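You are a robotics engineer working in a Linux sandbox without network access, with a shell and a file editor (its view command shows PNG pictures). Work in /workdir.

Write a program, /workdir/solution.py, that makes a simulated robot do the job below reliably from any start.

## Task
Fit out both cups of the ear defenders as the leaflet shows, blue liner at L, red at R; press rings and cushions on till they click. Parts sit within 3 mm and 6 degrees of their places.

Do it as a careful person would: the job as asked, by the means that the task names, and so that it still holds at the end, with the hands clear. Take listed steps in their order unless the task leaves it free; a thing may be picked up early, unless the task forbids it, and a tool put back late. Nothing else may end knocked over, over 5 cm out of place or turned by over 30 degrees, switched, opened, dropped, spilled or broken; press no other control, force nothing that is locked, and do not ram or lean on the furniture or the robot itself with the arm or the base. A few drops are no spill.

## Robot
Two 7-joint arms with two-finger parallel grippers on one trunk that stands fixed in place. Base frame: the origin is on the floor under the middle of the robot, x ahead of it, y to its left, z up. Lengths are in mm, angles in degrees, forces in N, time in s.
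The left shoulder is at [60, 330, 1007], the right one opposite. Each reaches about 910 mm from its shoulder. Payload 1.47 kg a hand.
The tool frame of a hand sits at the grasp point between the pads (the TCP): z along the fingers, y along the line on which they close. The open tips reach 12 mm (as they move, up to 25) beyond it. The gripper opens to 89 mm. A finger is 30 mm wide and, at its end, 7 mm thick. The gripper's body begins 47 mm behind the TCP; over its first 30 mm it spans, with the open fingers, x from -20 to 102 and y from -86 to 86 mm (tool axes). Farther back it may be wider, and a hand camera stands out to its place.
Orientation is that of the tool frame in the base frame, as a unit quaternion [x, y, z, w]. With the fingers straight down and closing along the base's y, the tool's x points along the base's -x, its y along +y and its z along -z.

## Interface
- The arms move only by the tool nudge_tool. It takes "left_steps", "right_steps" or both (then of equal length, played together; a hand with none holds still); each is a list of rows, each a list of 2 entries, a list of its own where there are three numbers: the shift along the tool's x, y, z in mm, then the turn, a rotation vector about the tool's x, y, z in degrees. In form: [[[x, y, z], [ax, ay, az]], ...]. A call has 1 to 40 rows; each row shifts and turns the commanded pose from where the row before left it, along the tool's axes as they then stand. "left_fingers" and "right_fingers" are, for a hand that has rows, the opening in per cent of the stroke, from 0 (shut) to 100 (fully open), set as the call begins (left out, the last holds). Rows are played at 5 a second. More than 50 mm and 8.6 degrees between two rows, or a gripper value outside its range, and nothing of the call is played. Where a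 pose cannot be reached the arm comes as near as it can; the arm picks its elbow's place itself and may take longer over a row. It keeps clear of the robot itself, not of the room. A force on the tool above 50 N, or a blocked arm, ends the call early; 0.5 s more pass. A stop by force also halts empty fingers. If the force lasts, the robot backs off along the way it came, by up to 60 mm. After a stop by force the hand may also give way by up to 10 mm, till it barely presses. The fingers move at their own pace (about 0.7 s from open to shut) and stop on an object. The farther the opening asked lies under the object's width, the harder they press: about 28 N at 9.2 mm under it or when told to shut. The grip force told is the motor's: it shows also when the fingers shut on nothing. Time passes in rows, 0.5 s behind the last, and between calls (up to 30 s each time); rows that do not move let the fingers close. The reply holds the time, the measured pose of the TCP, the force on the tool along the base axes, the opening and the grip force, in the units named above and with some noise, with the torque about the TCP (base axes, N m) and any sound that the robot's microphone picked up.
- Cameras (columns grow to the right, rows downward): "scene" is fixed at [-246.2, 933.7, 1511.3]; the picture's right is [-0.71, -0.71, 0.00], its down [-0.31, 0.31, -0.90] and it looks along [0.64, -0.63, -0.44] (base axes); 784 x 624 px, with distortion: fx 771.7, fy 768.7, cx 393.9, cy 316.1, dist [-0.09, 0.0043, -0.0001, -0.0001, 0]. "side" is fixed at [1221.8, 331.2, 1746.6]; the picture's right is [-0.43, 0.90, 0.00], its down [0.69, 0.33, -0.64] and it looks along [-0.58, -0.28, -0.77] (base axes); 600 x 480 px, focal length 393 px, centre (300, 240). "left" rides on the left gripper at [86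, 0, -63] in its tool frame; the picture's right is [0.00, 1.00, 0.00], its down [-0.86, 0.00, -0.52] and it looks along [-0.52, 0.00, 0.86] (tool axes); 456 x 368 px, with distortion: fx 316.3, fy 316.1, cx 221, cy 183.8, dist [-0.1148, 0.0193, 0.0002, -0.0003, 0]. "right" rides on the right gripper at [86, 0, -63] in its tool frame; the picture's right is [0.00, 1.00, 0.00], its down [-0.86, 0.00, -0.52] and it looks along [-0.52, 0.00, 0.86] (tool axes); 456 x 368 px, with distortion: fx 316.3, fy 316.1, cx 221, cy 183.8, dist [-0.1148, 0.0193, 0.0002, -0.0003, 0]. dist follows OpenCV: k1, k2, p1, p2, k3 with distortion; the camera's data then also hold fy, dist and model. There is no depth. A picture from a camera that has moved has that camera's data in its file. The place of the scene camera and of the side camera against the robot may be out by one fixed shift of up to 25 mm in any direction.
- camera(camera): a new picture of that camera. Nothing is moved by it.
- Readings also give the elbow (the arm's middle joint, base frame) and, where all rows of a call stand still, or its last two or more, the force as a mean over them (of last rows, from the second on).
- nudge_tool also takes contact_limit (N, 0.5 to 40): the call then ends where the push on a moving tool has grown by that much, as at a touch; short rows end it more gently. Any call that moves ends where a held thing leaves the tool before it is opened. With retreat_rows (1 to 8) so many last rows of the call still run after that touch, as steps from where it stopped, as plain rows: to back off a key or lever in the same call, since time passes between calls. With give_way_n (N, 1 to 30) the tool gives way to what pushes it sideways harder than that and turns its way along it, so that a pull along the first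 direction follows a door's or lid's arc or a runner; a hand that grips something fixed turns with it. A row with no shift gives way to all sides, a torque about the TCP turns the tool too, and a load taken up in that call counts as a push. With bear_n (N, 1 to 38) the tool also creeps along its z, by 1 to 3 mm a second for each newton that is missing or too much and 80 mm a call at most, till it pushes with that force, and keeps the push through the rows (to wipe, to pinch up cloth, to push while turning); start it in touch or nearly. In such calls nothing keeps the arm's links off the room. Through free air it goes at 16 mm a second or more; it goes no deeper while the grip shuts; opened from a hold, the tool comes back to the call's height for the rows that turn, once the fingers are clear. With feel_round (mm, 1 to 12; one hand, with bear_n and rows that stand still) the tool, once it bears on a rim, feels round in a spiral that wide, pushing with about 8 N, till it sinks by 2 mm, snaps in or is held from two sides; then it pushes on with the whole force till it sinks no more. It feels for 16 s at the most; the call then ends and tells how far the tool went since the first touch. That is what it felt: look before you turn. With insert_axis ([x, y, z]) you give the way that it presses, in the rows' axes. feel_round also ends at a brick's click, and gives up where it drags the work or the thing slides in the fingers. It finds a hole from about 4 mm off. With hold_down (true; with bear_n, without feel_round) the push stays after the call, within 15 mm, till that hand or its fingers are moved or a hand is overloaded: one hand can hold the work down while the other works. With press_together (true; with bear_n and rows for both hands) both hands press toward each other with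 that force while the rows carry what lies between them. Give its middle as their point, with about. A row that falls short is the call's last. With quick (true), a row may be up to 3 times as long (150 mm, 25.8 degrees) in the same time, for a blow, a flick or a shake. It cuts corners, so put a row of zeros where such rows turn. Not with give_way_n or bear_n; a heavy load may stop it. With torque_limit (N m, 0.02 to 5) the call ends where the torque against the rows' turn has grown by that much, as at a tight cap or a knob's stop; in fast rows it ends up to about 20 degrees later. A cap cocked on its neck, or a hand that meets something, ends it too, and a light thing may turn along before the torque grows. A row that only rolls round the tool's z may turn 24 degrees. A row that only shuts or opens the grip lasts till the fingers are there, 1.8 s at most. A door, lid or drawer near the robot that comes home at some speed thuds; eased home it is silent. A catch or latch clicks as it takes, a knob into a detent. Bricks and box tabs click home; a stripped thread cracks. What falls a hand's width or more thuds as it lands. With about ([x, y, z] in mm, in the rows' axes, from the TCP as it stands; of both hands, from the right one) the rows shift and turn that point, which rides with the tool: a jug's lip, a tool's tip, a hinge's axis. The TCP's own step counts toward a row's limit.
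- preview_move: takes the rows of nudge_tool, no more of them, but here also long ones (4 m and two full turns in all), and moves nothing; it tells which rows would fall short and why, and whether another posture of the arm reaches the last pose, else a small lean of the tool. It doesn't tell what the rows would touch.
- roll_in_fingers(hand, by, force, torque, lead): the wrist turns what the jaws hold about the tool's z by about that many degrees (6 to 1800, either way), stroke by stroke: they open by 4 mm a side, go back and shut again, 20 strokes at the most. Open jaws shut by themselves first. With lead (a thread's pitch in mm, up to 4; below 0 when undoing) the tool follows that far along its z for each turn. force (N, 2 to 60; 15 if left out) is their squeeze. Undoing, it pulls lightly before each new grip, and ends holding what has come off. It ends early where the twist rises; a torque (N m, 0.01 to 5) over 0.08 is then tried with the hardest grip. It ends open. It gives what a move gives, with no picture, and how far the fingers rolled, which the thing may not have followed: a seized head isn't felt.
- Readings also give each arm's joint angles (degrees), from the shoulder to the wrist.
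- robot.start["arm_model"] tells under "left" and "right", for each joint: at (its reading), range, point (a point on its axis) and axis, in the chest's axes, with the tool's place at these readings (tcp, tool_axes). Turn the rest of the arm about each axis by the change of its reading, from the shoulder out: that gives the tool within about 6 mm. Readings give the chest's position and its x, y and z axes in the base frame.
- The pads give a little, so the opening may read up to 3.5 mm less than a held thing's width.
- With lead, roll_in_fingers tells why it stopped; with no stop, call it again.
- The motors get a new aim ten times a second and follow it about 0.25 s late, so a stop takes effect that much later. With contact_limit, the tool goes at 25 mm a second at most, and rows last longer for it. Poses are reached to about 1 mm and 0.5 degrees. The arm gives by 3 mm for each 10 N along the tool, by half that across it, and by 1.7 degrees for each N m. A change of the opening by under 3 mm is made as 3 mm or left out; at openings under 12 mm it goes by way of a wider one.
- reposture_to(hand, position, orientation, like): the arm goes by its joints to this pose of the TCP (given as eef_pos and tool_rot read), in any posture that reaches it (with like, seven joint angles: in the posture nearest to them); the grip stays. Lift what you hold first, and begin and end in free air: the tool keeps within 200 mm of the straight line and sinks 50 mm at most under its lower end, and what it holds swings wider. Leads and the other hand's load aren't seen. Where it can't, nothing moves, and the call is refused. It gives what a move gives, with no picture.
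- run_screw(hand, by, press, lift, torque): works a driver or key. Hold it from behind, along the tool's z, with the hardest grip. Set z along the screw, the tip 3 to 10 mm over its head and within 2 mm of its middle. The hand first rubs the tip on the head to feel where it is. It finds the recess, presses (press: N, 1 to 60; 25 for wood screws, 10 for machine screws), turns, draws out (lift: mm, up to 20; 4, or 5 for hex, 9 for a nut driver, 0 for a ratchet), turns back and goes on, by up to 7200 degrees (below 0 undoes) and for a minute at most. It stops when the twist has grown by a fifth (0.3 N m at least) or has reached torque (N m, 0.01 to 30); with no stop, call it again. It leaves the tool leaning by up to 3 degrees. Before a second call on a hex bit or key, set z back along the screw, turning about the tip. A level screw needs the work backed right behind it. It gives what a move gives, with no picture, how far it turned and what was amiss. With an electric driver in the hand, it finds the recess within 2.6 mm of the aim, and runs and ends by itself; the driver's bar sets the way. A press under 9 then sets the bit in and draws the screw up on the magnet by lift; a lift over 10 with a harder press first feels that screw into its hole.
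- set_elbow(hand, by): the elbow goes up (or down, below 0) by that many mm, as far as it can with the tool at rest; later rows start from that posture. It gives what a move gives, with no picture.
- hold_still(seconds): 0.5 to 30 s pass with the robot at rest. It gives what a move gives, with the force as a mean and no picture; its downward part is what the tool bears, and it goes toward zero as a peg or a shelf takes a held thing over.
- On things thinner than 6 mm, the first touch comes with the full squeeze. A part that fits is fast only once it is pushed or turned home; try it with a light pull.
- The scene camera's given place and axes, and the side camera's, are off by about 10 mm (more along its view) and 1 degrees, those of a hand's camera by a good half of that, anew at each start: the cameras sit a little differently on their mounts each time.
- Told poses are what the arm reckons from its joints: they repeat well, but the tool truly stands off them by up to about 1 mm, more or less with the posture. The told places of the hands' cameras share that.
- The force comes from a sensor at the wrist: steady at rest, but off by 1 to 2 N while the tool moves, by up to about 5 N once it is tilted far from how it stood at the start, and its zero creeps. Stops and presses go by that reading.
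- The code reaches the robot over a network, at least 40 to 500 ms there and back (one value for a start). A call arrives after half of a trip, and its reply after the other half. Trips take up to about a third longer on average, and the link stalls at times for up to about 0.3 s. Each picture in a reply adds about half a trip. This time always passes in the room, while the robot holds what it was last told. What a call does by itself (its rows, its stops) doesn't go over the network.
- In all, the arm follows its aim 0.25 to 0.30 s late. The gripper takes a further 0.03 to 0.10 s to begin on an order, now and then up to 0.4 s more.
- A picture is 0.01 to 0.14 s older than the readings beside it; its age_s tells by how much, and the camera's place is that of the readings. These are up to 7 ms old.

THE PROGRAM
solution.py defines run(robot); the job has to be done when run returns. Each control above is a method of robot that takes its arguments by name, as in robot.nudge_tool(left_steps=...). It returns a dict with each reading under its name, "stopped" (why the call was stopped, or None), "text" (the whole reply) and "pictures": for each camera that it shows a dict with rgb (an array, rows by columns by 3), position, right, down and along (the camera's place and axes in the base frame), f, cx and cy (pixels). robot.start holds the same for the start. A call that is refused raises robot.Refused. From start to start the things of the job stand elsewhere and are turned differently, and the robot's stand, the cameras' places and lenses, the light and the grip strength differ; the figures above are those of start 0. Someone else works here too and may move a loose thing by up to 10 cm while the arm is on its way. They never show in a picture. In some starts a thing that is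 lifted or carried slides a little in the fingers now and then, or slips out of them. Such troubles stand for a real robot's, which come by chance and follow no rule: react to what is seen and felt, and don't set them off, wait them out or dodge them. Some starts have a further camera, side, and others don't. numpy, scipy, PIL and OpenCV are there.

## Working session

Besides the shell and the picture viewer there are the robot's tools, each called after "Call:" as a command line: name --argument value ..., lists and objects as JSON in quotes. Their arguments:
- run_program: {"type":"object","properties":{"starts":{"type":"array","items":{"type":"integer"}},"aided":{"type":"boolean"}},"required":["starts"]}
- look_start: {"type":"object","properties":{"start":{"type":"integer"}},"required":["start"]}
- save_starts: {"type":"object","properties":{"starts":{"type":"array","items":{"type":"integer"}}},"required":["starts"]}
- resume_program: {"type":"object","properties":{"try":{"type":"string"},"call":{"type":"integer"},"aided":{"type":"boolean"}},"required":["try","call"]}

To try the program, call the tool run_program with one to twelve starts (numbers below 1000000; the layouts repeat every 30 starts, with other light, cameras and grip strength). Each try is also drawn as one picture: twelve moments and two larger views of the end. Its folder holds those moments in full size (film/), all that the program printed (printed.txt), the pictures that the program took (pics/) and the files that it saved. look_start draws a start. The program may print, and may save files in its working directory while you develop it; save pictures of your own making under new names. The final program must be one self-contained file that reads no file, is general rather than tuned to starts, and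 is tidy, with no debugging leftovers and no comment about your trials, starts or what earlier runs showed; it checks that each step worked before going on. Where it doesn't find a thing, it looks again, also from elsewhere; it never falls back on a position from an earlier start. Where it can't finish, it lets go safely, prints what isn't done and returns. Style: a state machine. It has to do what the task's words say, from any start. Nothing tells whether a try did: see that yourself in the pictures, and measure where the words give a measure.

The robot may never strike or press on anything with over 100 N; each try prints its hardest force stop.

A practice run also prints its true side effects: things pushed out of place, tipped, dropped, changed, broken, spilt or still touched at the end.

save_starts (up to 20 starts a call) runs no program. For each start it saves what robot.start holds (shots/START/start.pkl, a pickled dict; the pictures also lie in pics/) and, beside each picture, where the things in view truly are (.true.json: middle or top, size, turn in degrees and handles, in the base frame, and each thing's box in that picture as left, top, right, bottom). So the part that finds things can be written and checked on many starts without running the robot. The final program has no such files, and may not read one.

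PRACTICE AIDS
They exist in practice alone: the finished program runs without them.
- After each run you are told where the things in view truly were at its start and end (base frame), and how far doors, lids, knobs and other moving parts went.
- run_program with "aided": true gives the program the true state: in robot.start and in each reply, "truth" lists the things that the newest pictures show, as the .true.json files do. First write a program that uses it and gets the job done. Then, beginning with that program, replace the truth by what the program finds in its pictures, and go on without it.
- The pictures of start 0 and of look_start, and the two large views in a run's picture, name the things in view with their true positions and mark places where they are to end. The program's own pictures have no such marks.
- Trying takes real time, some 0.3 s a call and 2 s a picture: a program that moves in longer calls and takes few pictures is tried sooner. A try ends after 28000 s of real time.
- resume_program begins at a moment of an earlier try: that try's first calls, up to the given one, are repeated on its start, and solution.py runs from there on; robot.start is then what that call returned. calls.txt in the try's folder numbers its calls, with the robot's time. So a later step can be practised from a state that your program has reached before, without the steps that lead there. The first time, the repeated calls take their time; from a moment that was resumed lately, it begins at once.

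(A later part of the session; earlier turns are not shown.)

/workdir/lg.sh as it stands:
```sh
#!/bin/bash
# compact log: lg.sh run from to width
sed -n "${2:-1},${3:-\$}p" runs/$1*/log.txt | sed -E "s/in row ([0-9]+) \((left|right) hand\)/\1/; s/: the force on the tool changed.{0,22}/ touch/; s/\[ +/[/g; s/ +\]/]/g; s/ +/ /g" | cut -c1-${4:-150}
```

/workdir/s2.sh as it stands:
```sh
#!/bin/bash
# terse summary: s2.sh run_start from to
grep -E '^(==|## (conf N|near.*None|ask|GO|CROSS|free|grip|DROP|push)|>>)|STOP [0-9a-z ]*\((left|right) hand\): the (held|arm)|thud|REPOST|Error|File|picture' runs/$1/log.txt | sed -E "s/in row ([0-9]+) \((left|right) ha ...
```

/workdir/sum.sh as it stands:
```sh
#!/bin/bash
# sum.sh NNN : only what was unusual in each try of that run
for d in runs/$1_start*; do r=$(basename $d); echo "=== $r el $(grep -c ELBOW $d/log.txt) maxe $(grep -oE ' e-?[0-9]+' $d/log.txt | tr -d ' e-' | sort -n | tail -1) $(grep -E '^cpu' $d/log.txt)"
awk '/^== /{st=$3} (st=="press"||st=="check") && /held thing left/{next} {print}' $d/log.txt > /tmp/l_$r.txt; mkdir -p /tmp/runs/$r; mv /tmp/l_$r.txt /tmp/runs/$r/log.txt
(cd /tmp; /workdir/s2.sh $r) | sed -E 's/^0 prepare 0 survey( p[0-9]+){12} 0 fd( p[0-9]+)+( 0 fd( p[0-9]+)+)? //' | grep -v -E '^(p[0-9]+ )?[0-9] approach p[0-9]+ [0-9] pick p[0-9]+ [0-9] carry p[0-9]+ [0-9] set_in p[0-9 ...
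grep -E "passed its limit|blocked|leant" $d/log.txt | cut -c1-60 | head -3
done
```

Call:
run_program --starts '[50,51,52,53,54,55,56,57]'

```text
start 50: the program ran to its end; ended at 417 s after 236 calls; force stops 0; side effects: none; picture: runs/020_start50/film.png
truly, at the start (base frame, mm): ear defenders middle [695.0, -49.0, 768.0], turned 14.0 degrees; damper pad middle [702.0, 305.0, 762.0], turned -89.0 degrees; cup liner middle [593.0, 217.0, 759.0], turned -96.0 degrees; damper pad middle [697.0, 212.0, 762.0], turned -96.0 degrees; cup liner middle [598.0, 311.0, 759.0], turned -90.0 degrees; clamp ring middle [692.0, -251.0, 762.0], turned -82.0 degrees; ear cushion middle [586.0, -260.0, 763.0], turned -87.0 degrees; clamp ring middle [700.0, -347.0, 762.0], turned -87.0 degrees; ear cushion middle [594.0, -356.0, 763.0], turned -83.0 degrees; foam tray middle [647.0, 261.0, 755.0], turned -93.0 degrees; cushion tray middle [643.0, -304.0, 755.0], turned -85.0 degrees
truly, at the end (base frame, mm): ear defenders middle [630.0, -27.0, 768.0], turned -88.0 degrees; damper pad middle [685.0, -91.0, 762.0], turned -88.0 degrees; cup liner middle [680.0, 40.0, 775.0], turned -89.0 degrees; damper pad middle [681.0, 41.0, 762.0], turned -87.0 degrees; cup liner middle [685.0, -92.0, 775.0], turned -89.0 degrees; clamp ring middle [692.0, -251.0, 762.0], turned -82.0 degrees; ear cushion middle [586.0, -260.0, 763.0], turned -87.0 degrees; clamp ring middle [700.0, -347.0, 762.0], turned -87.0 degrees; ear cushion middle [594.0, -356.0, 763.0], turned -83.0 degrees; cushion tray middle [643.0, -304.0, 755.0], turned -85.0 degrees; foam tray middle [647.0, 261.0, 755.0], turned -93.0 degrees; leaflet middle [882.0, -420.0, 883.0],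 turned -90.0 degrees; case lid middle [854.0, 322.0, 769.0], turned to -0.0 degrees (shut 0.0, open 170.0); spare case middle [854.0, 322.0, 759.0], turned -83.0 degrees; case lid middle [853.0, 242.0, 769.0], turned to -0.0 degrees (shut 0.0, open 170.0); spare case middle [853.0, 242.0, 759.0], turned -96.0 degrees
truly, parts that move: case lid turns from 0 (shut) to 170 (open) degrees: -0 at the start, -0 to -0 on the way, -0 at the end; case lid turns from 0 (shut) to 170 (open) degrees: -0 at the start, -0 to -0 on the way, -0 at the end; case lid turns from 0 (shut) to 170 (open) degrees: -0 at the start, -0 to -0 on the way, -0 at the end; case lid turns from 0 (shut) to 170 (open) degrees: -0 at the start, -0 to -0 on the way, -0 at the end; case lid turns from 0 (shut) to 170 (open) degrees: -0 at the start, -0 to -0 on the way, -0 at the end
Stopped: 'approach' fails again and again.

start 51: the program ran to its end; ended at 500 s after 271 calls; force stops 0; side effects: none; picture: runs/020_start51/film.png
truly, at the start (base frame, mm): ear defenders middle [680.0, 58.0, 768.0], turned -14.0 degrees; damper pad middle [697.0, 367.0, 762.0], turned -86.0 degrees; cup liner middle [594.0, 272.0, 759.0], turned -93.0 degrees; damper pad middle [698.0, 273.0, 762.0], turned -93.0 degrees; cup liner middle [593.0, 366.0, 759.0], turned -87.0 degrees; clamp ring middle [705.0, -147.0, 762.0], turned -90.0 degrees; ear cushion middle [599.0, -141.0, 763.0], turned -95.0 degrees; clamp ring middle [700.0, -243.0, 762.0], turned -95.0 degrees; ear cushion middle [594.0, -237.0, 763.0], turned -91.0 degrees; cushion tray middle [650.0, -192.0, 755.0], turned -93.0 degrees
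truly, at the end (base frame, mm): ear defenders middle [622.0, 48.0, 768.0], turned -85.0 degrees; damper pad middle [680.0, -14.0, 762.0], turned -86.0 degrees; cup liner middle [669.0, 117.0, 775.0], turned -87.0 degrees; damper pad middle [670.0, 118.0, 762.0], turned -86.0 degrees; cup liner middle [680.0, -14.0, 775.0], turned -85.0 degrees; clamp ring middle [670.0, 118.0, 788.0], turned -85.0 degrees; ear cushion middle [670.0, 118.0, 800.0], turned -85.0 degrees; clamp ring middle [681.0, -14.0, 788.0], turned -86.0 degrees; ear cushion middle [681.0, -14.0, 800.0], turned -86.0 degrees; foam tray middle [646.0, 319.0, 755.0], turned -90.0 degrees; cushion tray middle [650.0, -192.0, 755.0], turned -93.0 degrees; leaflet middle [882.0, -320.0, 883.0], turned -90.0 degrees; case lid middle [853.0, 342.0, 769.0], turned to -0.0 degrees (shut 0.0, open 170.0); case lid middle [854.0, 422.0, 769.0], turned to -0.0 degrees (shut 0.0, open 170.0); spare case middle [853.0, 342.0, 759.0], turned -96.0 degrees; spare case middle [854.0, 422.0, 759.0], turned -83.0 degrees
truly, parts that move: case lid turns from 0 (shut) to 170 (open) degrees: -0 at the start, -0 to -0 on the way, -0 at the end; case lid turns from 0 (shut) to 170 (open) degrees: -0 at the start, -0 to -0 on the way, -0 at the end; case lid turns from 0 (shut) to 170 (open) degrees: -0 at the start, -0 to -0 on the way, -0 at the end; case lid turns from 0 (shut) to 170 (open) degrees: -0 at the start, -0 to -0 on the way, -0 at the end; case lid turns from 0 (shut) to 170 (open) degrees: -0 at the start, -0 to -0 on the way, -0 at the end
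Both cups are fitted out.

start 52: the program ran to its end; ended at 555 s after 269 calls; force stops 0; side effects: none; picture: runs/020_start52/film.png
truly, at the start (base frame, mm): ear defenders middle [681.0, 96.0, 768.0], turned -12.0 degrees; damper pad middle [733.0, 404.0, 762.0], turned -86.0 degrees; cup liner middle [629.0, 310.0, 759.0], turned -93.0 degrees; damper pad middle [733.0, 310.0, 762.0], turned -93.0 degrees; cup liner middle [629.0, 404.0, 759.0], turned -87.0 degrees; clamp ring middle [703.0, -134.0, 762.0], turned -86.0 degrees; ear cushion middle [597.0, -135.0, 763.0], turned -91.0 degrees; clamp ring middle [704.0, -230.0, 762.0], turned -91.0 degrees; ear cushion middle [598.0, -231.0, 763.0], turned -87.0 degrees; cushion tray middle [650.0, -182.0, 755.0], turned -89.0 degrees
truly, at the end (base frame, mm): ear defenders middle [630.0, 56.0, 768.0], turned -84.0 degrees; damper pad middle [691.0, -4.0, 762.0], turned -84.0 degrees; cup liner middle [676.0, 126.0, 775.0], turned -84.0 degrees; damper pad middle [677.0, 127.0, 762.0], turned -83.0 degrees; cup liner middle [691.0, -4.0, 775.0], turned -85.0 degrees; clamp ring middle [677.0, 127.0, 788.0], turned -83.0 degrees; ear cushion middle [677.0, 127.0, 800.0], turned -84.0 degrees; clamp ring middle [691.0, -4.0, 788.0], turned -84.0 degrees; ear cushion middle [691.0, -4.0, 800.0], turned -84.0 degrees; foam tray middle [681.0, 357.0, 755.0], turned -90.0 degrees; cushion tray middle [650.0, -182.0, 755.0], turned -89.0 degrees; leaflet middle [882.0, -320.0, 883.0], turned -90.0 degrees; case lid middle [853.0, 342.0, 769.0], turned to -0.0 degrees (shut 0.0, open 170.0); case lid middle [854.0, 422.0, 769.0], turned to -0.0 degrees (shut 0.0, open 170.0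); spare case middle [853.0, 342.0, 759.0], turned -96.0 degrees; spare case middle [854.0, 422.0, 759.0], turned -83.0 degrees
truly, parts that move: case lid turns from 0 (shut) to 170 (open) degrees: -0 at the start, -0 to -0 on the way, -0 at the end; case lid turns from 0 (shut) to 170 (open) degrees: -0 at the start, -0 to -0 on the way, -0 at the end; case lid turns from 0 (shut) to 170 (open) degrees: -0 at the start, -0 to -0 on the way, -0 at the end; case lid turns from 0 (shut) to 170 (open) degrees: -0 at the start, -0 to -0 on the way, -0 at the end; case lid turns from 0 (shut) to 170 (open) degrees: -0 at the start, -0 to -0 on the way, -0 at the end
Both cups are fitted out.

start 53: the program ran to its end; ended at 350 s after 180 calls; force stops 0; side effects: none; picture: runs/020_start53/film.png
truly, at the start (base frame, mm): ear defenders middle [656.0, 5.0, 768.0], turned -81.0 degrees; damper pad middle [668.0, 304.0, 762.0], turned -90.0 degrees; cup liner middle [558.0, 217.0, 759.0], turned -97.0 degrees; damper pad middle [662.0, 210.0, 762.0], turned -97.0 degrees; cup liner middle [564.0, 311.0, 759.0], turned -91.0 degrees; clamp ring middle [661.0, -225.0, 762.0], turned -87.0 degrees; ear cushion middle [555.0, -225.0, 763.0], turned -92.0 degrees; clamp ring middle [661.0, -321.0, 762.0], turned -92.0 degrees; ear cushion middle [555.0, -321.0, 763.0], turned -88.0 degrees; foam tray middle [613.0, 260.0, 755.0], turned -94.0 degrees; cushion tray middle [608.0, -273.0, 755.0], turned -90.0 degrees; case lid middle [803.0, 242.0, 769.0], turned to -0.0 degrees (shut 0.0, open 170.0); spare case middle [803.0, 242.0, 759.0], turned -96.0 degrees
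truly, at the end (base frame, mm): ear defenders middle [656.0, 5.0, 768.0], turned -81.0 degrees; damper pad middle [668.0, 304.0, 762.0], turned -90.0 degrees; cup liner middle [558.0, 217.0, 759.0], turned -97.0 degrees; damper pad middle [660.0, 212.0, 762.0], turned -89.0 degrees; cup liner middle [565.0, 311.0, 759.0], turned -91.0 degrees; clamp ring middle [661.0, -225.0, 762.0], turned -87.0 degrees; ear cushion middle [555.0, -225.0, 763.0], turned -92.0 degrees; clamp ring middle [661.0, -321.0, 762.0], turned -92.0 degrees; ear cushion middle [555.0, -321.0, 763.0], turned -88.0 degrees; cushion tray middle [608.0, -273.0, 755.0], turned -90.0 degrees; foam tray middle [613.0, 260.0, 755.0], turned -94.0 degrees; leaflet middle [832.0, -420.0, 883.0], turned -90.0 degrees; case lid middle [804.0, 322.0, 769.0], turned to -0.0 degrees (shut 0.0, open 170.0); spare case middle [804.0, 322.0, 759.0], turned -83.0 degrees; case lid middle [803.0, 242.0, 769.0], turned to -0.0 degrees (shut 0.0, open 170.0); spare case middle [803.0, 242.0, 759.0], turned -96.0 degrees
truly, parts that move: case lid turns from 0 (shut) to 170 (open) degrees: -0 at the start, -0 to -0 on the way, -0 at the end; case lid turns from 0 (shut) to 170 (open) degrees: -0 at the start, -0 to -0 on the way, -0 at the end; case lid turns from 0 (shut) to 170 (open) degrees: -0 at the start, -0 to -0 on the way, -0 at the end; case lid turns from 0 (shut) to 170 (open) degrees: -0 at the start, -0 to -0 on the way, -0 at the end; case lid turns from 0 (shut) to 170 (open) degrees: -0 at the start, -0 to -0 on the way, -0 at the end
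Stopped: 'approach' fails again and again.

start 54: the program ran to its end; ended at 444 s after 254 calls; force stops 0; side effects: none; picture: runs/020_start54/film.png
truly, at the start (base frame, mm): ear defenders middle [717.0, 30.0, 768.0], turned -104.0 degrees; damper pad middle [769.0, 341.0, 762.0], turned -93.0 degrees; cup liner middle [655.0, 260.0, 759.0], turned -100.0 degrees; damper pad middle [758.0, 248.0, 762.0], turned -100.0 degrees; cup liner middle [666.0, 354.0, 759.0], turned -94.0 degrees; clamp ring middle [758.0, -188.0, 762.0], turned -92.0 degrees; ear cushion middle [652.0, -179.0, 763.0], turned -97.0 degrees; clamp ring middle [750.0, -284.0, 762.0], turned -97.0 degrees; ear cushion middle [644.0, -275.0, 763.0], turned -93.0 degrees
truly, at the end (base frame, mm): ear defenders middle [668.0, 11.0, 768.0], turned -87.0 degrees; damper pad middle [725.0, -52.0, 762.0], turned -88.0 degrees; cup liner middle [717.0, 79.0, 775.0], turned -86.0 degrees; damper pad middle [717.0, 79.0, 762.0], turned -87.0 degrees; cup liner middle [724.0, -53.0, 775.0], turned -86.0 degrees; clamp ring middle [718.0, 79.0, 788.0], turned -87.0 degrees; ear cushion middle [718.0, 79.0, 800.0], turned -87.0 degrees; clamp ring middle [725.0, -52.0, 788.0], turned -88.0 degrees; ear cushion middle [725.0, -52.0, 800.0], turned -87.0 degrees; foam tray middle [712.0, 301.0, 755.0], turned -97.0 degrees; cushion tray middle [701.0, -231.0, 755.0], turned -95.0 degrees; leaflet middle [932.0, -370.0, 883.0], turned -90.0 degrees; case lid middle [904.0, 372.0, 769.0], turned to -0.0 degrees (shut 0.0, open 170.0); spare case middle [904.0, 372.0, 759.0], turned -83.0 degrees; case lid middle [903.0, 292.0, 769.0], turned to -0.0 degrees (shut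 0.0, open 170.0); sorting tray middle [930.0, 330.0, 761.0], turned -88.0 degrees
truly, parts that move: case lid turns from 0 (shut) to 170 (open) degrees: -0 at the start, -0 to -0 on the way, -0 at the end; case lid turns from 0 (shut) to 170 (open) degrees: -0 at the start, -0 to -0 on the way, -0 at the end; case lid turns from 0 (shut) to 170 (open) degrees: -0 at the start, -0 to -0 on the way, -0 at the end; case lid turns from 0 (shut) to 170 (open) degrees: -0 at the start, -0 to -0 on the way, -0 at the end; case lid turns from 0 (shut) to 170 (open) degrees: -0 at the start, -0 to -0 on the way, -0 at the end
Both cups are fitted out.

start 55: the program ran to its end; ended at 464 s after 254 calls; force stops 0; side effects: none; picture: runs/020_start55/film.png
truly, at the start (base frame, mm): ear defenders middle [640.0, 45.0, 768.0], turned -178.0 degrees; damper pad middle [683.0, 374.0, 762.0], turned -88.0 degrees; cup liner middle [576.0, 285.0, 759.0], turned -95.0 degrees; damper pad middle [679.0, 280.0, 762.0], turned -95.0 degrees; cup liner middle [579.0, 379.0, 759.0], turned -89.0 degrees; clamp ring middle [647.0, -152.0, 762.0], turned -89.0 degrees; ear cushion middle [541.0, -148.0, 763.0], turned -94.0 degrees; clamp ring middle [643.0, -248.0, 762.0], turned -94.0 degrees; ear cushion middle [537.0, -244.0, 763.0], turned -90.0 degrees; foam tray middle [629.0, 330.0, 755.0], turned -92.0 degrees; cushion tray middle [592.0, -198.0, 755.0], turned -92.0 degrees
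truly, at the end (base frame, mm): ear defenders middle [618.0, 56.0, 768.0], turned -91.0 degrees; damper pad middle [670.0, -12.0, 762.0], turned -91.0 degrees; cup liner middle [672.0, 120.0, 775.0], turned -92.0 degrees; damper pad middle [673.0, 121.0, 762.0], turned -92.0 degrees; cup liner middle [670.0, -11.0, 775.0], turned -92.0 degrees; clamp ring middle [673.0, 121.0, 788.0], turned -91.0 degrees; ear cushion middle [673.0, 121.0, 800.0], turned -92.0 degrees; clamp ring middle [670.0, -11.0, 788.0], turned -91.0 degrees; ear cushion middle [670.0, -11.0, 800.0], turned -91.0 degrees; foam tray middle [630.0, 330.0, 755.0], turned -92.0 degrees; leaflet middle [832.0, -320.0, 883.0], turned -90.0 degrees; case lid middle [803.0, 342.0, 769.0], turned to -0.0 degrees (shut 0.0, open 170.0); cushion tray middle [592.0, -198.0, 755.0], turned -92.0 degrees; case lid middle [804.0, 422.0, 769.0], turned to -0.0 degrees (shut 0.0, open 170.0); spare case middle [803.0, 342.0, 759.0], turned -96.0 degrees; spare case middle [804.0, 422.0, 759.0], turned -83.0 degrees
truly, parts that move: case lid turns from 0 (shut) to 170 (open) degrees: -0 at the start, -0 to -0 on the way, -0 at the end; case lid turns from 0 (shut) to 170 (open) degrees: -0 at the start, -0 to -0 on the way, -0 at the end; case lid turns from 0 (shut) to 170 (open) degrees: -0 at the start, -0 to -0 on the way, -0 at the end; case lid turns from 0 (shut) to 170 (open) degrees: -0 at the start, -0 to -0 on the way, -0 at the end
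Both cups are fitted out.

start 56: the program ran to its end; ended at 432 s after 255 calls; force stops 0; side effects: none; picture: runs/020_start56/film.png
truly, at the start (base frame, mm): ear defenders middle [614.0, -34.0, 768.0], turned 174.0 degrees; damper pad middle [663.0, 252.0, 762.0], turned -85.0 degrees; cup liner middle [560.0, 157.0, 759.0], turned -92.0 degrees; damper pad middle [664.0, 158.0, 762.0], turned -92.0 degrees; cup liner middle [559.0, 251.0, 759.0], turned -86.0 degrees; clamp ring middle [660.0, -237.0, 762.0], turned -87.0 degrees; ear cushion middle [554.0, -237.0, 763.0], turned -92.0 degrees; clamp ring middle [660.0, -333.0, 762.0], turned -92.0 degrees; ear cushion middle [554.0, -333.0, 763.0], turned -88.0 degrees; foam tray middle [611.0, 205.0, 755.0], turned -89.0 degrees; cushion tray middle [607.0, -285.0, 755.0], turned -90.0 degrees
truly, at the end (base frame, mm): ear defenders middle [610.0, -43.0, 768.0], turned -96.0 degrees; damper pad middle [657.0, -114.0, 762.0], turned -96.0 degrees; cup liner middle [669.0, 18.0, 775.0], turned -97.0 degrees; damper pad middle [669.0, 18.0, 762.0], turned -95.0 degrees; cup liner middle [656.0, -114.0, 775.0], turned -97.0 degrees; clamp ring middle [669.0, 17.0, 788.0], turned -96.0 degrees; ear cushion middle [669.0, 17.0, 800.0], turned -96.0 degrees; clamp ring middle [657.0, -114.0, 788.0], turned -96.0 degrees; ear cushion middle [657.0, -114.0, 800.0], turned -95.0 degrees; cushion tray middle [607.0, -285.0, 755.0], turned -90.0 degrees; leaflet middle [832.0, -420.0, 883.0], turned -90.0 degrees; foam tray middle [611.0, 205.0, 755.0], turned -89.0 degrees; case lid middle [804.0, 322.0, 769.0], turned to -0.0 degrees (shut 0.0, open 170.0); spare case middle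 [804.0, 322.0, 759.0], turned -83.0 degrees; case lid middle [803.0, 242.0, 769.0], turned to -0.0 degrees (shut 0.0, open 170.0); spare case middle [803.0, 242.0, 759.0], turned -96.0 degrees
truly, parts that move: case lid turns from 0 (shut) to 170 (open) degrees: -0 at the start, -0 to -0 on the way, -0 at the end; case lid turns from 0 (shut) to 170 (open) degrees: -0 at the start, -0 to -0 on the way, -0 at the end; case lid turns from 0 (shut) to 170 (open) degrees: -0 at the start, -0 to -0 on the way, -0 at the end; case lid turns from 0 (shut) to 170 (open) degrees: -0 at the start, -0 to -0 on the way, -0 at the end; case lid turns from 0 (shut) to 170 (open) degrees: -0 at the start, -0 to -0 on the way, -0 at the end
Both cups are fitted out.

start 57: the program ran to its end; ended at 421 s after 248 calls; force stops 0; side effects: none; picture: runs/020_start57/film.png
truly, at the start (base frame, mm): ear defenders middle [648.0, -66.0, 768.0], turned -89.0 degrees; damper pad middle [663.0, 276.0, 762.0], turned -95.0 degrees; cup liner middle [547.0, 199.0, 759.0], turned -102.0 degrees; damper pad middle [650.0, 183.0, 762.0], turned -102.0 degrees; cup liner middle [561.0, 292.0, 759.0], turned -96.0 degrees; clamp ring middle [641.0, -273.0, 762.0], turned -89.0 degrees; ear cushion middle [535.0, -270.0, 763.0], turned -94.0 degrees; clamp ring middle [639.0, -369.0, 762.0], turned -94.0 degrees; ear cushion middle [533.0, -366.0, 763.0], turned -90.0 degrees; foam tray middle [605.0, 238.0, 755.0], turned -99.0 degrees; cushion tray middle [587.0, -319.0, 755.0], turned -92.0 degrees
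truly, at the end (base frame, mm): ear defenders middle [660.0, -62.0, 768.0], turned -88.0 degrees; damper pad middle [716.0, -125.0, 762.0], turned -88.0 degrees; cup liner middle [710.0, 7.0, 775.0], turned -87.0 degrees; damper pad middle [711.0, 6.0, 762.0], turned -87.0 degrees; cup liner middle [716.0, -125.0, 775.0], turned -87.0 degrees; clamp ring middle [711.0, 6.0, 788.0], turned -88.0 degrees; ear cushion middle [711.0, 6.0, 800.0], turned -87.0 degrees; clamp ring middle [716.0, -126.0, 788.0], turned -89.0 degrees; ear cushion middle [716.0, -126.0, 800.0], turned -89.0 degrees; cushion tray middle [587.0, -319.0, 755.0], turned -92.0 degrees; foam tray middle [605.0, 238.0, 755.0], turned -99.0 degrees; leaflet middle [832.0, -420.0, 883.0], turned -90.0 degrees; case lid middle [804.0, 322.0, 769.0], turned to -0.0 degrees (shut 0.0, open 170.0); spare case middle [804.0, 322.0, 759.0], turned -83.0 degrees; case lid middle [803.0, 242.0, 769.0], turned to -0.0 degrees (shut 0.0, open 170.0); spare case middle [803.0, 242.0, 759.0], turned -96.0 degrees
truly, parts that move: case lid turns from 0 (shut) to 170 (open) degrees: -0 at the start, -0 to -0 on the way, -0 at the end; case lid turns from 0 (shut) to 170 (open) degrees: -0 at the start, -0 to -0 on the way, -0 at the end; case lid turns from 0 (shut) to 170 (open) degrees: -0 at the start, -0 to -0 on the way, -0 at the end; case lid turns from 0 (shut) to 170 (open) degrees: -0 at the start, -0 to -0 on the way, -0 at the end; case lid turns from 0 (shut) to 170 (open) degrees: -0 at the start, -0 to -0 on the way, -0 at the end; case lid turns from 0 (shut) to 170 (open) degrees: -0 at the start, -0 to -0 on the way, -0 at the end
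Both cups are fitted out.
```

```bash
cd /workdir && ./sum.sh 020 | awk '{c[$0]++; if (n++<400) print}' | cut -c1-200 | awk '/^===/{k=0} k++<7'; grep -n -m1 "== 4 approach" runs/020_start50/log.txt; n=$(grep -n -m1 "== 4 approach" runs/020_start50/log.txt | cut -d: -f1); ./lg.sh 020_start50 $((n-6)) $((n+22)) 170;  n=$(grep -n -m1 "== 0 approach" runs/020_start53/log.txt | cut -d: -f1); ./lg.sh 020_start53 $((n-6)) $((n+28)) 170
```

```text
=== 020_start50 el 2 maxe 424 cpu 64
2 approach p28 2 pick p29 | near m-1.00 None
2 approach p30 p31 p32 | askew 0.00 [552 202 785] y35 t64
2 search_part p33 2 approach p34 2 pick p35 2 carry p36 2 set_in p37 2 check p38 2 press 2 check p39 | >> The blue liner HOME
p46 4 approach p47 4 pick p48 | near m-1.00 None
4 approach p49 4 pick p50 | near m-1.00 None
4 approach p51 4 pick | grip right ('left wall', 0, -8, 0) c10 o30 s9 of [691 -250 750] y4.3 t0.0
=== 020_start51 el 2 maxe 376 cpu 55
3 approach p34 3 pick p35 | near m-1.00 None
3 approach p36 p37 p38 | askew 0.46 [609 320 812] y84 t39
3 search_part p39 3 approach p40 3 pick p41 3 carry p42 3 set_in p43 3 check p44 3 press 3 check p45 | >> The red liner HOME
=== 020_start52 el 2 maxe 418 cpu 55
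5 approach p47 5 pick p48 | near m-1.00 None
5 approach p49 p50 p51 | askew 0.31 [699 -182 775] y-35 t62
5 search_part p52 5 approach p53 5 pick p54 5 carry p55 5 set_in p56 5 check p57 5 press 5 check p58 | >> The clamp ring HOME
=== 020_start53 el 3 maxe 383 cpu 55
0 approach p14 0 pick p15 0 carry | STOP 6: LEFT
p16 0 search_part p17 0 approach p18 0 pick p19 0 carry | STOP 6: LEFT
p20 0 search_part p21 0 approach p22 0 pick | grip left ('sides', 0, 4, 0) c10 o67 s42 of [662 211 754] y-5.4 t0.0
p23 0 put_down | free place [658 209 754]
0 fd p24 p25 0 approach p26 0 pick | grip left ('sides', 0, -22, 0) c10 o67 s41 of [658 209 754] y0.2 t0.0
p27 | near m-1.00 None
=== 020_start54 el 1 maxe 386 cpu 45
=== 020_start55 el 1 maxe 414 cpu 46
=== 020_start56 el 1 maxe 407 cpu 46
1 approach p22 1 pick p23 1 carry p24 1 set_in p25 p26 1 check p27 1 press 1 check p28 | >> The damper pad HOME
=== 020_start57 el 4 maxe 406 cpu 43
272:== 4 approach
>> The red liner is home at R.
== 4 choose_part
 295 l n16 [612. 369.6 920.9] y-0 l20 op88.8 g0.1 F[0 0 0] j[23 8 -28 120 10 33 -12] e318 
 298 r n14 o89 [638.5 40. 868.4] y2 l20 op88.8 g0.0 F[0 0 0] j[46 38 -15 85 -2 42 36] e-180 
 picture 46
## near m0.36 [642.5 -26.6 750.] y2.0 t0.0 d [-1.3 0. 0.] [0. 0. 0.2]
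== 4 approach
 301 r n11 o89 [659.6 -247.7 844.5] y-0 l20 op88.8 g0.0 F[0 0 0] j[21 24 -13 112 4 25 6] e-282 
 picture 47
## stock cla[692 -251] cla[700 -346] cus[586 -260] cus[594 -355] trays [647 261]
== 4 pick
## grip right ('sides', 0, -8, 0) cost 0.0 open 75 shut 54 of [690. -251. 750.] y7.7 t0.0
 304 r n4 o75 [681.3 -253. 821.5] y8 l20 op74.8 g0.0 F[0 0 0] j[14 28 -8 107 8 25 -6] e-291 
 307 r n11 co4 [680.9 -253. 777.1] y8 l20 op74.8 g0.1 F[0 0 0] j[13 33 -6 108 9 19 -7] e-288 
 picture 48
## near m-1.00 None
== 4 approach
 309 r n5 [680.6 -253.2 821.] y8 l20 op74.8 g0.1 F[0 0 0] j[14 28 -8 108 8 25 -6] e-291 
 310 r n4 o89 [658. -250.2 837.9] y-0 l20 op88.8 g0.0 F[0 0 0] j[20 24 -13 113 5 24 5] e-284 
 picture 49
## stock cla[700 -346] cla[691 -251] cus[585 -260] cus[594 -355] trays [647 261]
== 4 pick
## grip right ('sides', 0, -8, 0) cost 0.0 open 75 shut 54 of [689.9 -251. 750.] y8.4 t0.0
 313 r n4 o75 [680.9 -252. 821.3] y9 l20 op74.8 g0.1 F[0 0 0] j[14 28 -7 108 8 25 -7] e-292 
 316 r n11 co4 [680.6 -252. 777.] y9 l20 op74.8 g0.1 F[0 0 0] j[13 33 -6 108 9 19 -8] e-290 
 picture 50
## near m-1.00 None
== 4 approach
 318 r n5 [680.7 -251.9 821.2] y9 l20 op74.8 g0.2 F[0 0 0] j[15 28 -9 108 10 25 -8] e-289 
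== 0 arrange
== 0 choose_part
 80 r n14 [610.2 -370.3 920.4] y-0 l20 op88.8 g0.0 F[0 0 0] j[18 8 -23 120 8 33 -11] e-322 
 84 l n11 o89 [649. 73.6 829.1] y9 l20 op88.8 g0.0 F[1 -1 0] j[55 37 -34 100 14 32 28] e173 
 picture 13
## near m0.53 [670.2 6.7 750.] y9.4 t0.0 d [0.4 -0.4 0.] [0. 0. 0.]
== 0 approach
 ELBOW left 85 j[50 35 -28 100 7 32 32] e187 None
 87 l n7 o89 [623.3 213.6 826.1] y0 l20 op88.8 g0.1 F[0 -1 0] j[34 22 -22 119 10 21 7] e258 
 picture 14
## stock dam[668 304] dam[662 210] blu[558 217] cla[662 -225] cus[554 -228] cla[662 -321] cus[556 -322] red[563 312] trays [609 -273] [614 261]
== 0 pick
## grip left ('sides', 0, -8, 0) cost 0.0 open 67 shut 42 of [662.3 210.2 754.] y-6.6 t0.0
 91 l n3 o67 [653.1 211.4 821.] y-6 l20 op66.9 g0.1 F[0 0 0] j[28 26 -17 113 13 23 -3] e262 
 94 l n10 co4 [653.6 210.6 785.3] y-6 l20 op66.9 g0.1 F[0 0 0] j[26 30 -15 113 14 19 -5] e258 
 picture 15
## near m0.58 [662.6 209.9 754.] y-6.8 t0.0 d [0.4 -0.3 0.] [0. 0. -0.2]
 95 l n3 [652.9 211.9 782.4] y-7 l20 op66.9 g0.0 F[0 -1 1] j[26 30 -15 114 14 18 -5] e258 
 98 l n9 co3 [652.9 211.2 762.9] y-7 l20 op66.9 g0.1 F[1 -1 0] j[25 32 -13 114 15 15 -6] e255 
 100 l n3 o42 [654.3 210.8 758.8] y-7 l20 op42.4 g7.8 F[0 -1 0] j[25 32 -13 113 16 16 -6] e256 
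== 0 carry
 102 l n6 [654.4 210.2 799.4] y-7 l20 op41.6 g0.0 F[1 -1 0] j[27 28 -15 113 13 21 -4] e261 STOP 6: the held thing left the tool; the commanded p 
 picture 16
## conf [8.6 2.1 1.] [-0.2 -3.8 -6.] 0.10 0.59 0.78
== 0 recover
== 0 search_part
 104 l n4 [654.4 210.3 820.7] y-7 l20 op41.6 g0.2 F[1 -1 0] j[28 25 -16 113 12 23 -3] e265 
 106 l n7 o89 [650.9 214.5 995.8] y0 l20 op88.8 g0.1 F[1 -1 0] j[33 13 -22 101 1 47 11] e286 
 picture 17
## stock blu[557 217] red[564 311] dam[667 304] dam[661 211] cla[662 -225] cus[554 -228] cla[662 -321] cus[556 -322] trays [614 260] [609 -273]
== 0 choose_part
== 0 approach
 110 l n7 o89 [623.4 214.6 827.3] y-0 l20 op88.8 g0.1 F[0 -1 0] j[30 21 -18 120 6 21 8] e268 
 picture 18
## stock dam[668 304] blu[558 217] dam[663 211] red[564 311] cla[662 -225] cus[554 -228] cla[662 -321] cus[556 -322] trays [614 260] [609 -273]
```

```bash
cd /workdir && ls && wc -l src/*.py dbg.py && cat src/a_head.py src/b_geom.py src/c_things.py
```

```text
dbg.py
dev.py
ed.py
exp1.py
exp2.py
g1.pkl
g1.py
g2.py
geo.py
ih.py
kin.py
lg.sh
lib0.py
mk.sh
mont.py
old
pics
reach.py
res.py
runs
s2.sh
shots
sm.sh
solution.py
src
start0
sum.sh
t1.py
t10.py
t11.py
t12.py
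t13.py
t14.py
t15.py
t16.py
t17.py
t18.py
t19.py
t2.py
t20.py
t21.py
t22.py
t23.py
t24.py
t25.py
t3.py
t4.py
t5.py
t6.py
t7.py
t8.py
t9.py
tools_topview.py
truth_all.txt
view
vw.py
x1.py
x2.py
x3.py
   19 src/a_head.py
   96 src/b_geom.py
  159 src/c_things.py
  367 src/d_vision.py
  217 src/e_hand.py
  209 src/f_plan.py
  530 src/g_job.py
   93 dbg.py
 1690 total
"""Fit out a pair of ear defenders: damper pads, liners, clamp rings, cushions.

The class Job is the state machine: each of its states is a method that gives the next one.
Lengths are in mm, angles in degrees, forces in N; places are in the robot's base frame.
"""
import heapq
import itertools
import math
from collections import Counter
from contextlib import suppress
from dataclasses import dataclass
from functools import cached_property

import cv2
import numpy as np
from scipy import ndimage
from scipy.optimize import differential_evolution, least_squares
from scipy.spatial.transform import Rotation

# ---------------------------------------------------------------- geometry

UP = np.array([0.0, 0.0, 1.0])


def wrap(angle, period=360.0):
    return (angle + period / 2) % period - period / 2


def turn(axis, angle):
    return Rotation.from_euler(axis, angle, degrees=True).as_matrix()


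def spin(vector):
    return Rotation.from_rotvec(np.radians(vector)).as_matrix()


def spin_of(matrix):
    return np.degrees(Rotation.from_matrix(matrix).as_rotvec())


class Pose:
    """A rigid frame: its origin p, and its axes as the columns of R."""

    def __init__(self, p=(0, 0, 0), R=None):
        self.p = np.array(p, float)
        self.R = np.eye(3) if R is None else np.array(R, float)

    @staticmethod
    def level(x, y, z, yaw):
        return Pose((x, y, z), turn("z", yaw))

    def __matmul__(self, other):
        return Pose(self.p + self.R @ other.p, self.R @ other.R)

    def __call__(self, points):
        return np.asarray(points, float) @ self.R.T + self.p

    def inverse(self):
        return Pose(-self.R.T @ self.p, self.R.T)

    def shifted(self, shift):
        return Pose(self.p + shift, self.R)

    def changed(self, change):
        """Shifted along (first three numbers) and turned about (last three) its own axes."""
        return self @ Pose(change[:3], spin(change[3:]))

    def facing(self, heading):
        """The same pose of a two-ended thing, with its x toward the heading."""
        if abs(wrap(self.yaw - heading)) <= 90:
            return self
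        return Pose(self.p, self.R @ turn("z", 180))

    @property
    def yaw(self):
        return math.degrees(math.atan2(self.R[1, 0], self.R[0, 0]))

    @property
    def tilt(self):
        return math.degrees(math.acos(min(1.0, self.R[2, 2])))


def apart(a, b):
    return float(np.linalg.norm(np.asarray(a)[:2] - np.asarray(b)[:2]))


def loop(points, height, wall=0.0, rounding=0.0):
    """An edge that runs anticlockwise round a body.

    Its rows hold x, y, z, the outward normal's x and y, the depth of the wall under the edge and
    the radius to which the edge is rounded.
    """
    along = np.gradient(points, axis=0)
    along /= np.linalg.norm(along, axis=1)[:, None]
    ones = np.ones(len(points))
    return np.column_stack([points, height * ones, along[:, 1], -along[:, 0], wall * ones, rounding * ones])


def oval(half_length, half_width, height, count=72, power=2.4, hole=False, **profile):
    """The outline that cups and parts share: a superellipse, long along x."""
    t = (np.arange(-1, count + 1) + 0.5) * 2 * np.pi / count * (-1 if hole else 1)
    ray = np.column_stack([np.cos(t), np.sin(t)])
    ray /= (np.abs(ray) ** power).sum(axis=1, keepdims=True) ** (1 / power)
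    return loop(ray * [half_length, half_width], height, **profile)[1:-1]


def arc(radius, height, first=0.0, last=345.0, count=24, **profile):
    t = np.radians(np.linspace(first, last, count))
    return loop(radius * np.column_stack([np.cos(t), np.sin(t)]), height, **profile)


def moved(edge, x, y, z=0.0):
    return edge + [x, y, z, 0, 0, 0, 0]


# ---------------------------------------------------------------- the things of the job

TABLE = 750.0                    # height of the table's top; the heights below are over it
TRAY_FLOOR, TRAY_RIM = 4.0, 11.0
CUP_RIM, BAND_TOP = 36.0, 26.0
HIGHEST = 59.0                   # a finished cup

# The defenders' frame has its origin in their middle and its x from the band toward the cups.
CUP_X, CUP_Y, TAG_X, BAND_X, BAND_RADIUS = 40.0, 66.0, -32.0, -41.0, 63.5

# Colours are told against the table's wood, as logarithms: red to green, blue to green, brightness.
TAG_COLOURS = {"L": (-0.6, 1.15, -0.2), "R": (0.6, 0.63, -0.2)}
TAG = arc(7.5, BAND_TOP)[:, :3]


class Shape:
    """What a thing shows from above, in its own frame (origin in the middle of its foot).

    Its colour is read on the face's points; least is the likeness that a find has to reach.
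    """

    def __init__(self, edges, least, face=(), colour=None, leans=False):
        self.edges, self.least, self.colour, self.leans = np.vstack(edges), least, colour, leans
        self.face = np.vstack(face)[:, :3] if len(face) else None
        self.level = float(self.edges[0, 2])

    def contours(self, eye):
        """Where the edges show from the eye (or eyes), and again with the foot of each wall in sight."""
        points, (wall, rounding) = self.edges[:, :3], self.edges[:, 5:].T[..., None]
        outward = self.edges[:, 3:6] * [1, 1, 0]
        ray = eye[..., None, :] - points
        slant = np.arctan2((ray * outward).sum(axis=-1), ray[..., 2])[..., None]
        points = points + rounding * (outward * (np.cos(slant) - 1) - UP * np.sin(slant))
        feet = points - UP * wall * (slant > 0)
        return np.stack([feet if self.leans else points, feet])

    def leaning(self):
        """The same thing askew, when both the top and the foot of its walls have to show."""
        tops = self.edges[self.edges[:, 5] > 0] * [1, 1, 1, 1, 1, 0, 1]
        return Shape([self.edges, tops], self.least, [self.face], self.colour, leans=True)

    def narrowed(self, factor):
        """The same thing squashed across."""
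        edges = self.edges * [1, factor, 1, factor, 1, 1, 1]
        edges[:, 3:5] /= np.linalg.norm(edges[:, 3:5], axis=1)[:, None]
        return Shape([edges], self.least, [self.face * [1, factor, 1]], self.colour)


def liner_shape(colour):
    return Shape([oval(38.7, 27.6, 10, wall=10)], 0.55, [oval(35, 24, 10, 36), oval(27, 19, 10, 36)], colour)


PAD_SHAPE = Shape([oval(38.9, 28, 16, wall=16)], 0.75,
                  [oval(35, 24, 16, 24), oval(25, 16, 16, 24), oval(12, 7, 16, 24)], (-0.27, 0.74, -0.27))
RING_SHAPE = Shape([oval(43, 32.1, 10.8), oval(28.6, 17.7, 15.7, 48, hole=True)], 0.7,
                   [oval(39, 28, 11, 36), oval(36, 25, 11, 36)], (-0.21, 0.63, 0.45))
CUSHION_SHAPE = Shape([oval(44.7, 33.6, 11, rounding=9.5), oval(26.6, 15.6, 9, 48, hole=True, rounding=11)], 0.5,
                      [oval(40, 29, 17, 36), oval(33, 22, 17, 36)], (-0.21, 0.65, -0.9))
CUP = Shape([oval(43.3, 32.3, CUP_RIM), oval(40.2, 29.2, CUP_RIM - 0.7, 48, hole=True)], 0.5)
TRAY = Shape([oval(110, 110, TRAY_RIM - 1, 120, power=20, wall=10)], 0.55,
             [oval(100, 100, TRAY_FLOOR, power=20)], (-0.38, 0.78, 0.25))


@dataclass(frozen=True, eq=False)
class Kind:
    """A kind of part, and how it is handled."""
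    name: str
    shape: Shape
    length: float
    width: float
    height: float
    seat: float                  # height of its foot when it is home
    hold: float                  # height of the finger tips over its foot in the grip
    squeeze: float               # how far the opening asked lies under its width
    clicks: bool = False         # it has a hole, is pressed beside that, and clicks home

    @property
    def outline(self):
        return oval(self.length / 2, self.width / 2, self.height, 36)[:, :3]

    @property
    def foot(self):
        return self.outline * [1, 1, 0]


PAD = Kind("damper pad", PAD_SHAPE, 78, 56, 16, seat=4, hold=5, squeeze=14)
BLUE_LINER = Kind("blue liner", liner_shape((-0.78, 1.3, -0.55)), 78, 56, 10, seat=20, hold=2.5, squeeze=11)
RED_LINER = Kind("red liner", liner_shape((0.83, 0.62, -0.72)), 78, 56, 10, seat=20, hold=2.5, squeeze=11)
RING = Kind("clamp ring", RING_SHAPE, 86, 64, 15.5, seat=30.2, hold=3, squeeze=10, clicks=True)
CUSHION = Kind("cushion", CUSHION_SHAPE, 90, 68, 18, seat=41, hold=4, squeeze=12, clicks=True)
KINDS = (PAD, BLUE_LINER, RED_LINER, RING, CUSHION)

# The leaflet's steps, in its order.
STEPS = ((PAD, "L"), (PAD, "R"), (BLUE_LINER, "L"), (RED_LINER, "R"),
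         (RING, "L"), (RING, "R"), (CUSHION, "L"), (CUSHION, "R"))


def cup_top(kind):
    """What a cup shows from above when that kind of part was the last to go in."""
    return Shape([moved(kind.shape.edges, 0, 0, kind.seat)], 0.5) if kind and kind.clicks else CUP


def defenders_shape(tops):
    """tops tells the cups' shapes by their side: 1 (toward the frame's y) or -1."""
    band = (arc(BAND_RADIUS + 4.5, BAND_TOP, 98, 262, 40, wall=BAND_TOP),
            arc(BAND_RADIUS - 4.5, BAND_TOP, 262, 98, 40, wall=BAND_TOP))
    return Shape([moved(top.edges, CUP_X, side * CUP_Y) for side, top in tops.items()]
                 + [moved(arc(9.5, BAND_TOP), TAG_X, side * CUP_Y) for side in tops]
                 + [moved(edge, BAND_X, 0) for edge in band], 0.5)


def defenders_tops(mouths=(CUP_RIM, CUP_RIM)):
    """The areas that the defenders cover, as outlines at their heights; mouths tells those of the cups."""
    band = np.vstack([arc(BAND_RADIUS + 5, BAND_TOP, 90, 270, 16), arc(BAND_RADIUS - 8, BAND_TOP, 270, 90, 10)])
    yoke = np.array([(5, 41), (-17, 41), (-38, 38), (-56, 12), (-88, 12)], float)
    yoke = loop(np.vstack([yoke, yoke[::-1] * [1, -1]]), BAND_TOP)
    tops = [moved(band, BAND_X, 0)]
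    for side, mouth in zip((1, -1), mouths):
        tops += [moved(outline, CUP_X, side * CUP_Y) for outline in (yoke, oval(44.5, 33.5, mouth, 20))]
    return [top[:, :3] for top in tops]


def tray_tops():
    """A tray's floor and rim, likewise."""
    outer, inner = (oval(half, half, TRAY_RIM, power=20)[:, :3] for half in (110.5, 105.5))
    return [outer - UP * (TRAY_RIM - TRAY_FLOOR), np.vstack([outer, outer[:1], inner[:1], inner[::-1]])]


class Relief:
    """How high things stand on the bench, from the outlines of their tops."""

    CORNER, CELL, SIZE = np.array([350.0, -700.0]), 0.5, (1500, 2800)

    def __init__(self, tops):
        self.heights = np.full(self.SIZE, TABLE, np.float32)
        for top in sorted(tops, key=lambda top: top[:, 2].max()):
            cv2.fillPoly(self.heights, [np.column_stack(self.cells(top)[::-1])], float(top[:, 2].max()))

    def cells(self, points):
        cells = np.rint((np.asarray(points)[..., :2] - self.CORNER) / self.CELL)
        return tuple(np.moveaxis(np.clip(cells, 0, np.subtract(self.SIZE, 1)).astype(np.int32), -1, 0))

    def height(self, points):
        return self.heights[self.cells(points)]

    def leeway(self, points):
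        """How far the points are over what stands under them."""
        return points[..., 2] - self.height(points)

    @cached_property
    def distances(self):
        floor = self.heights < TABLE + TRAY_FLOOR + 2
        return self.CELL * cv2.distanceTransform(floor.astype(np.uint8), cv2.DIST_L2, 5)

    def room(self, points):
        """How far the points are from the nearest thing that rises from the table or a tray's floor."""
        return self.distances[self.cells(points)]
```

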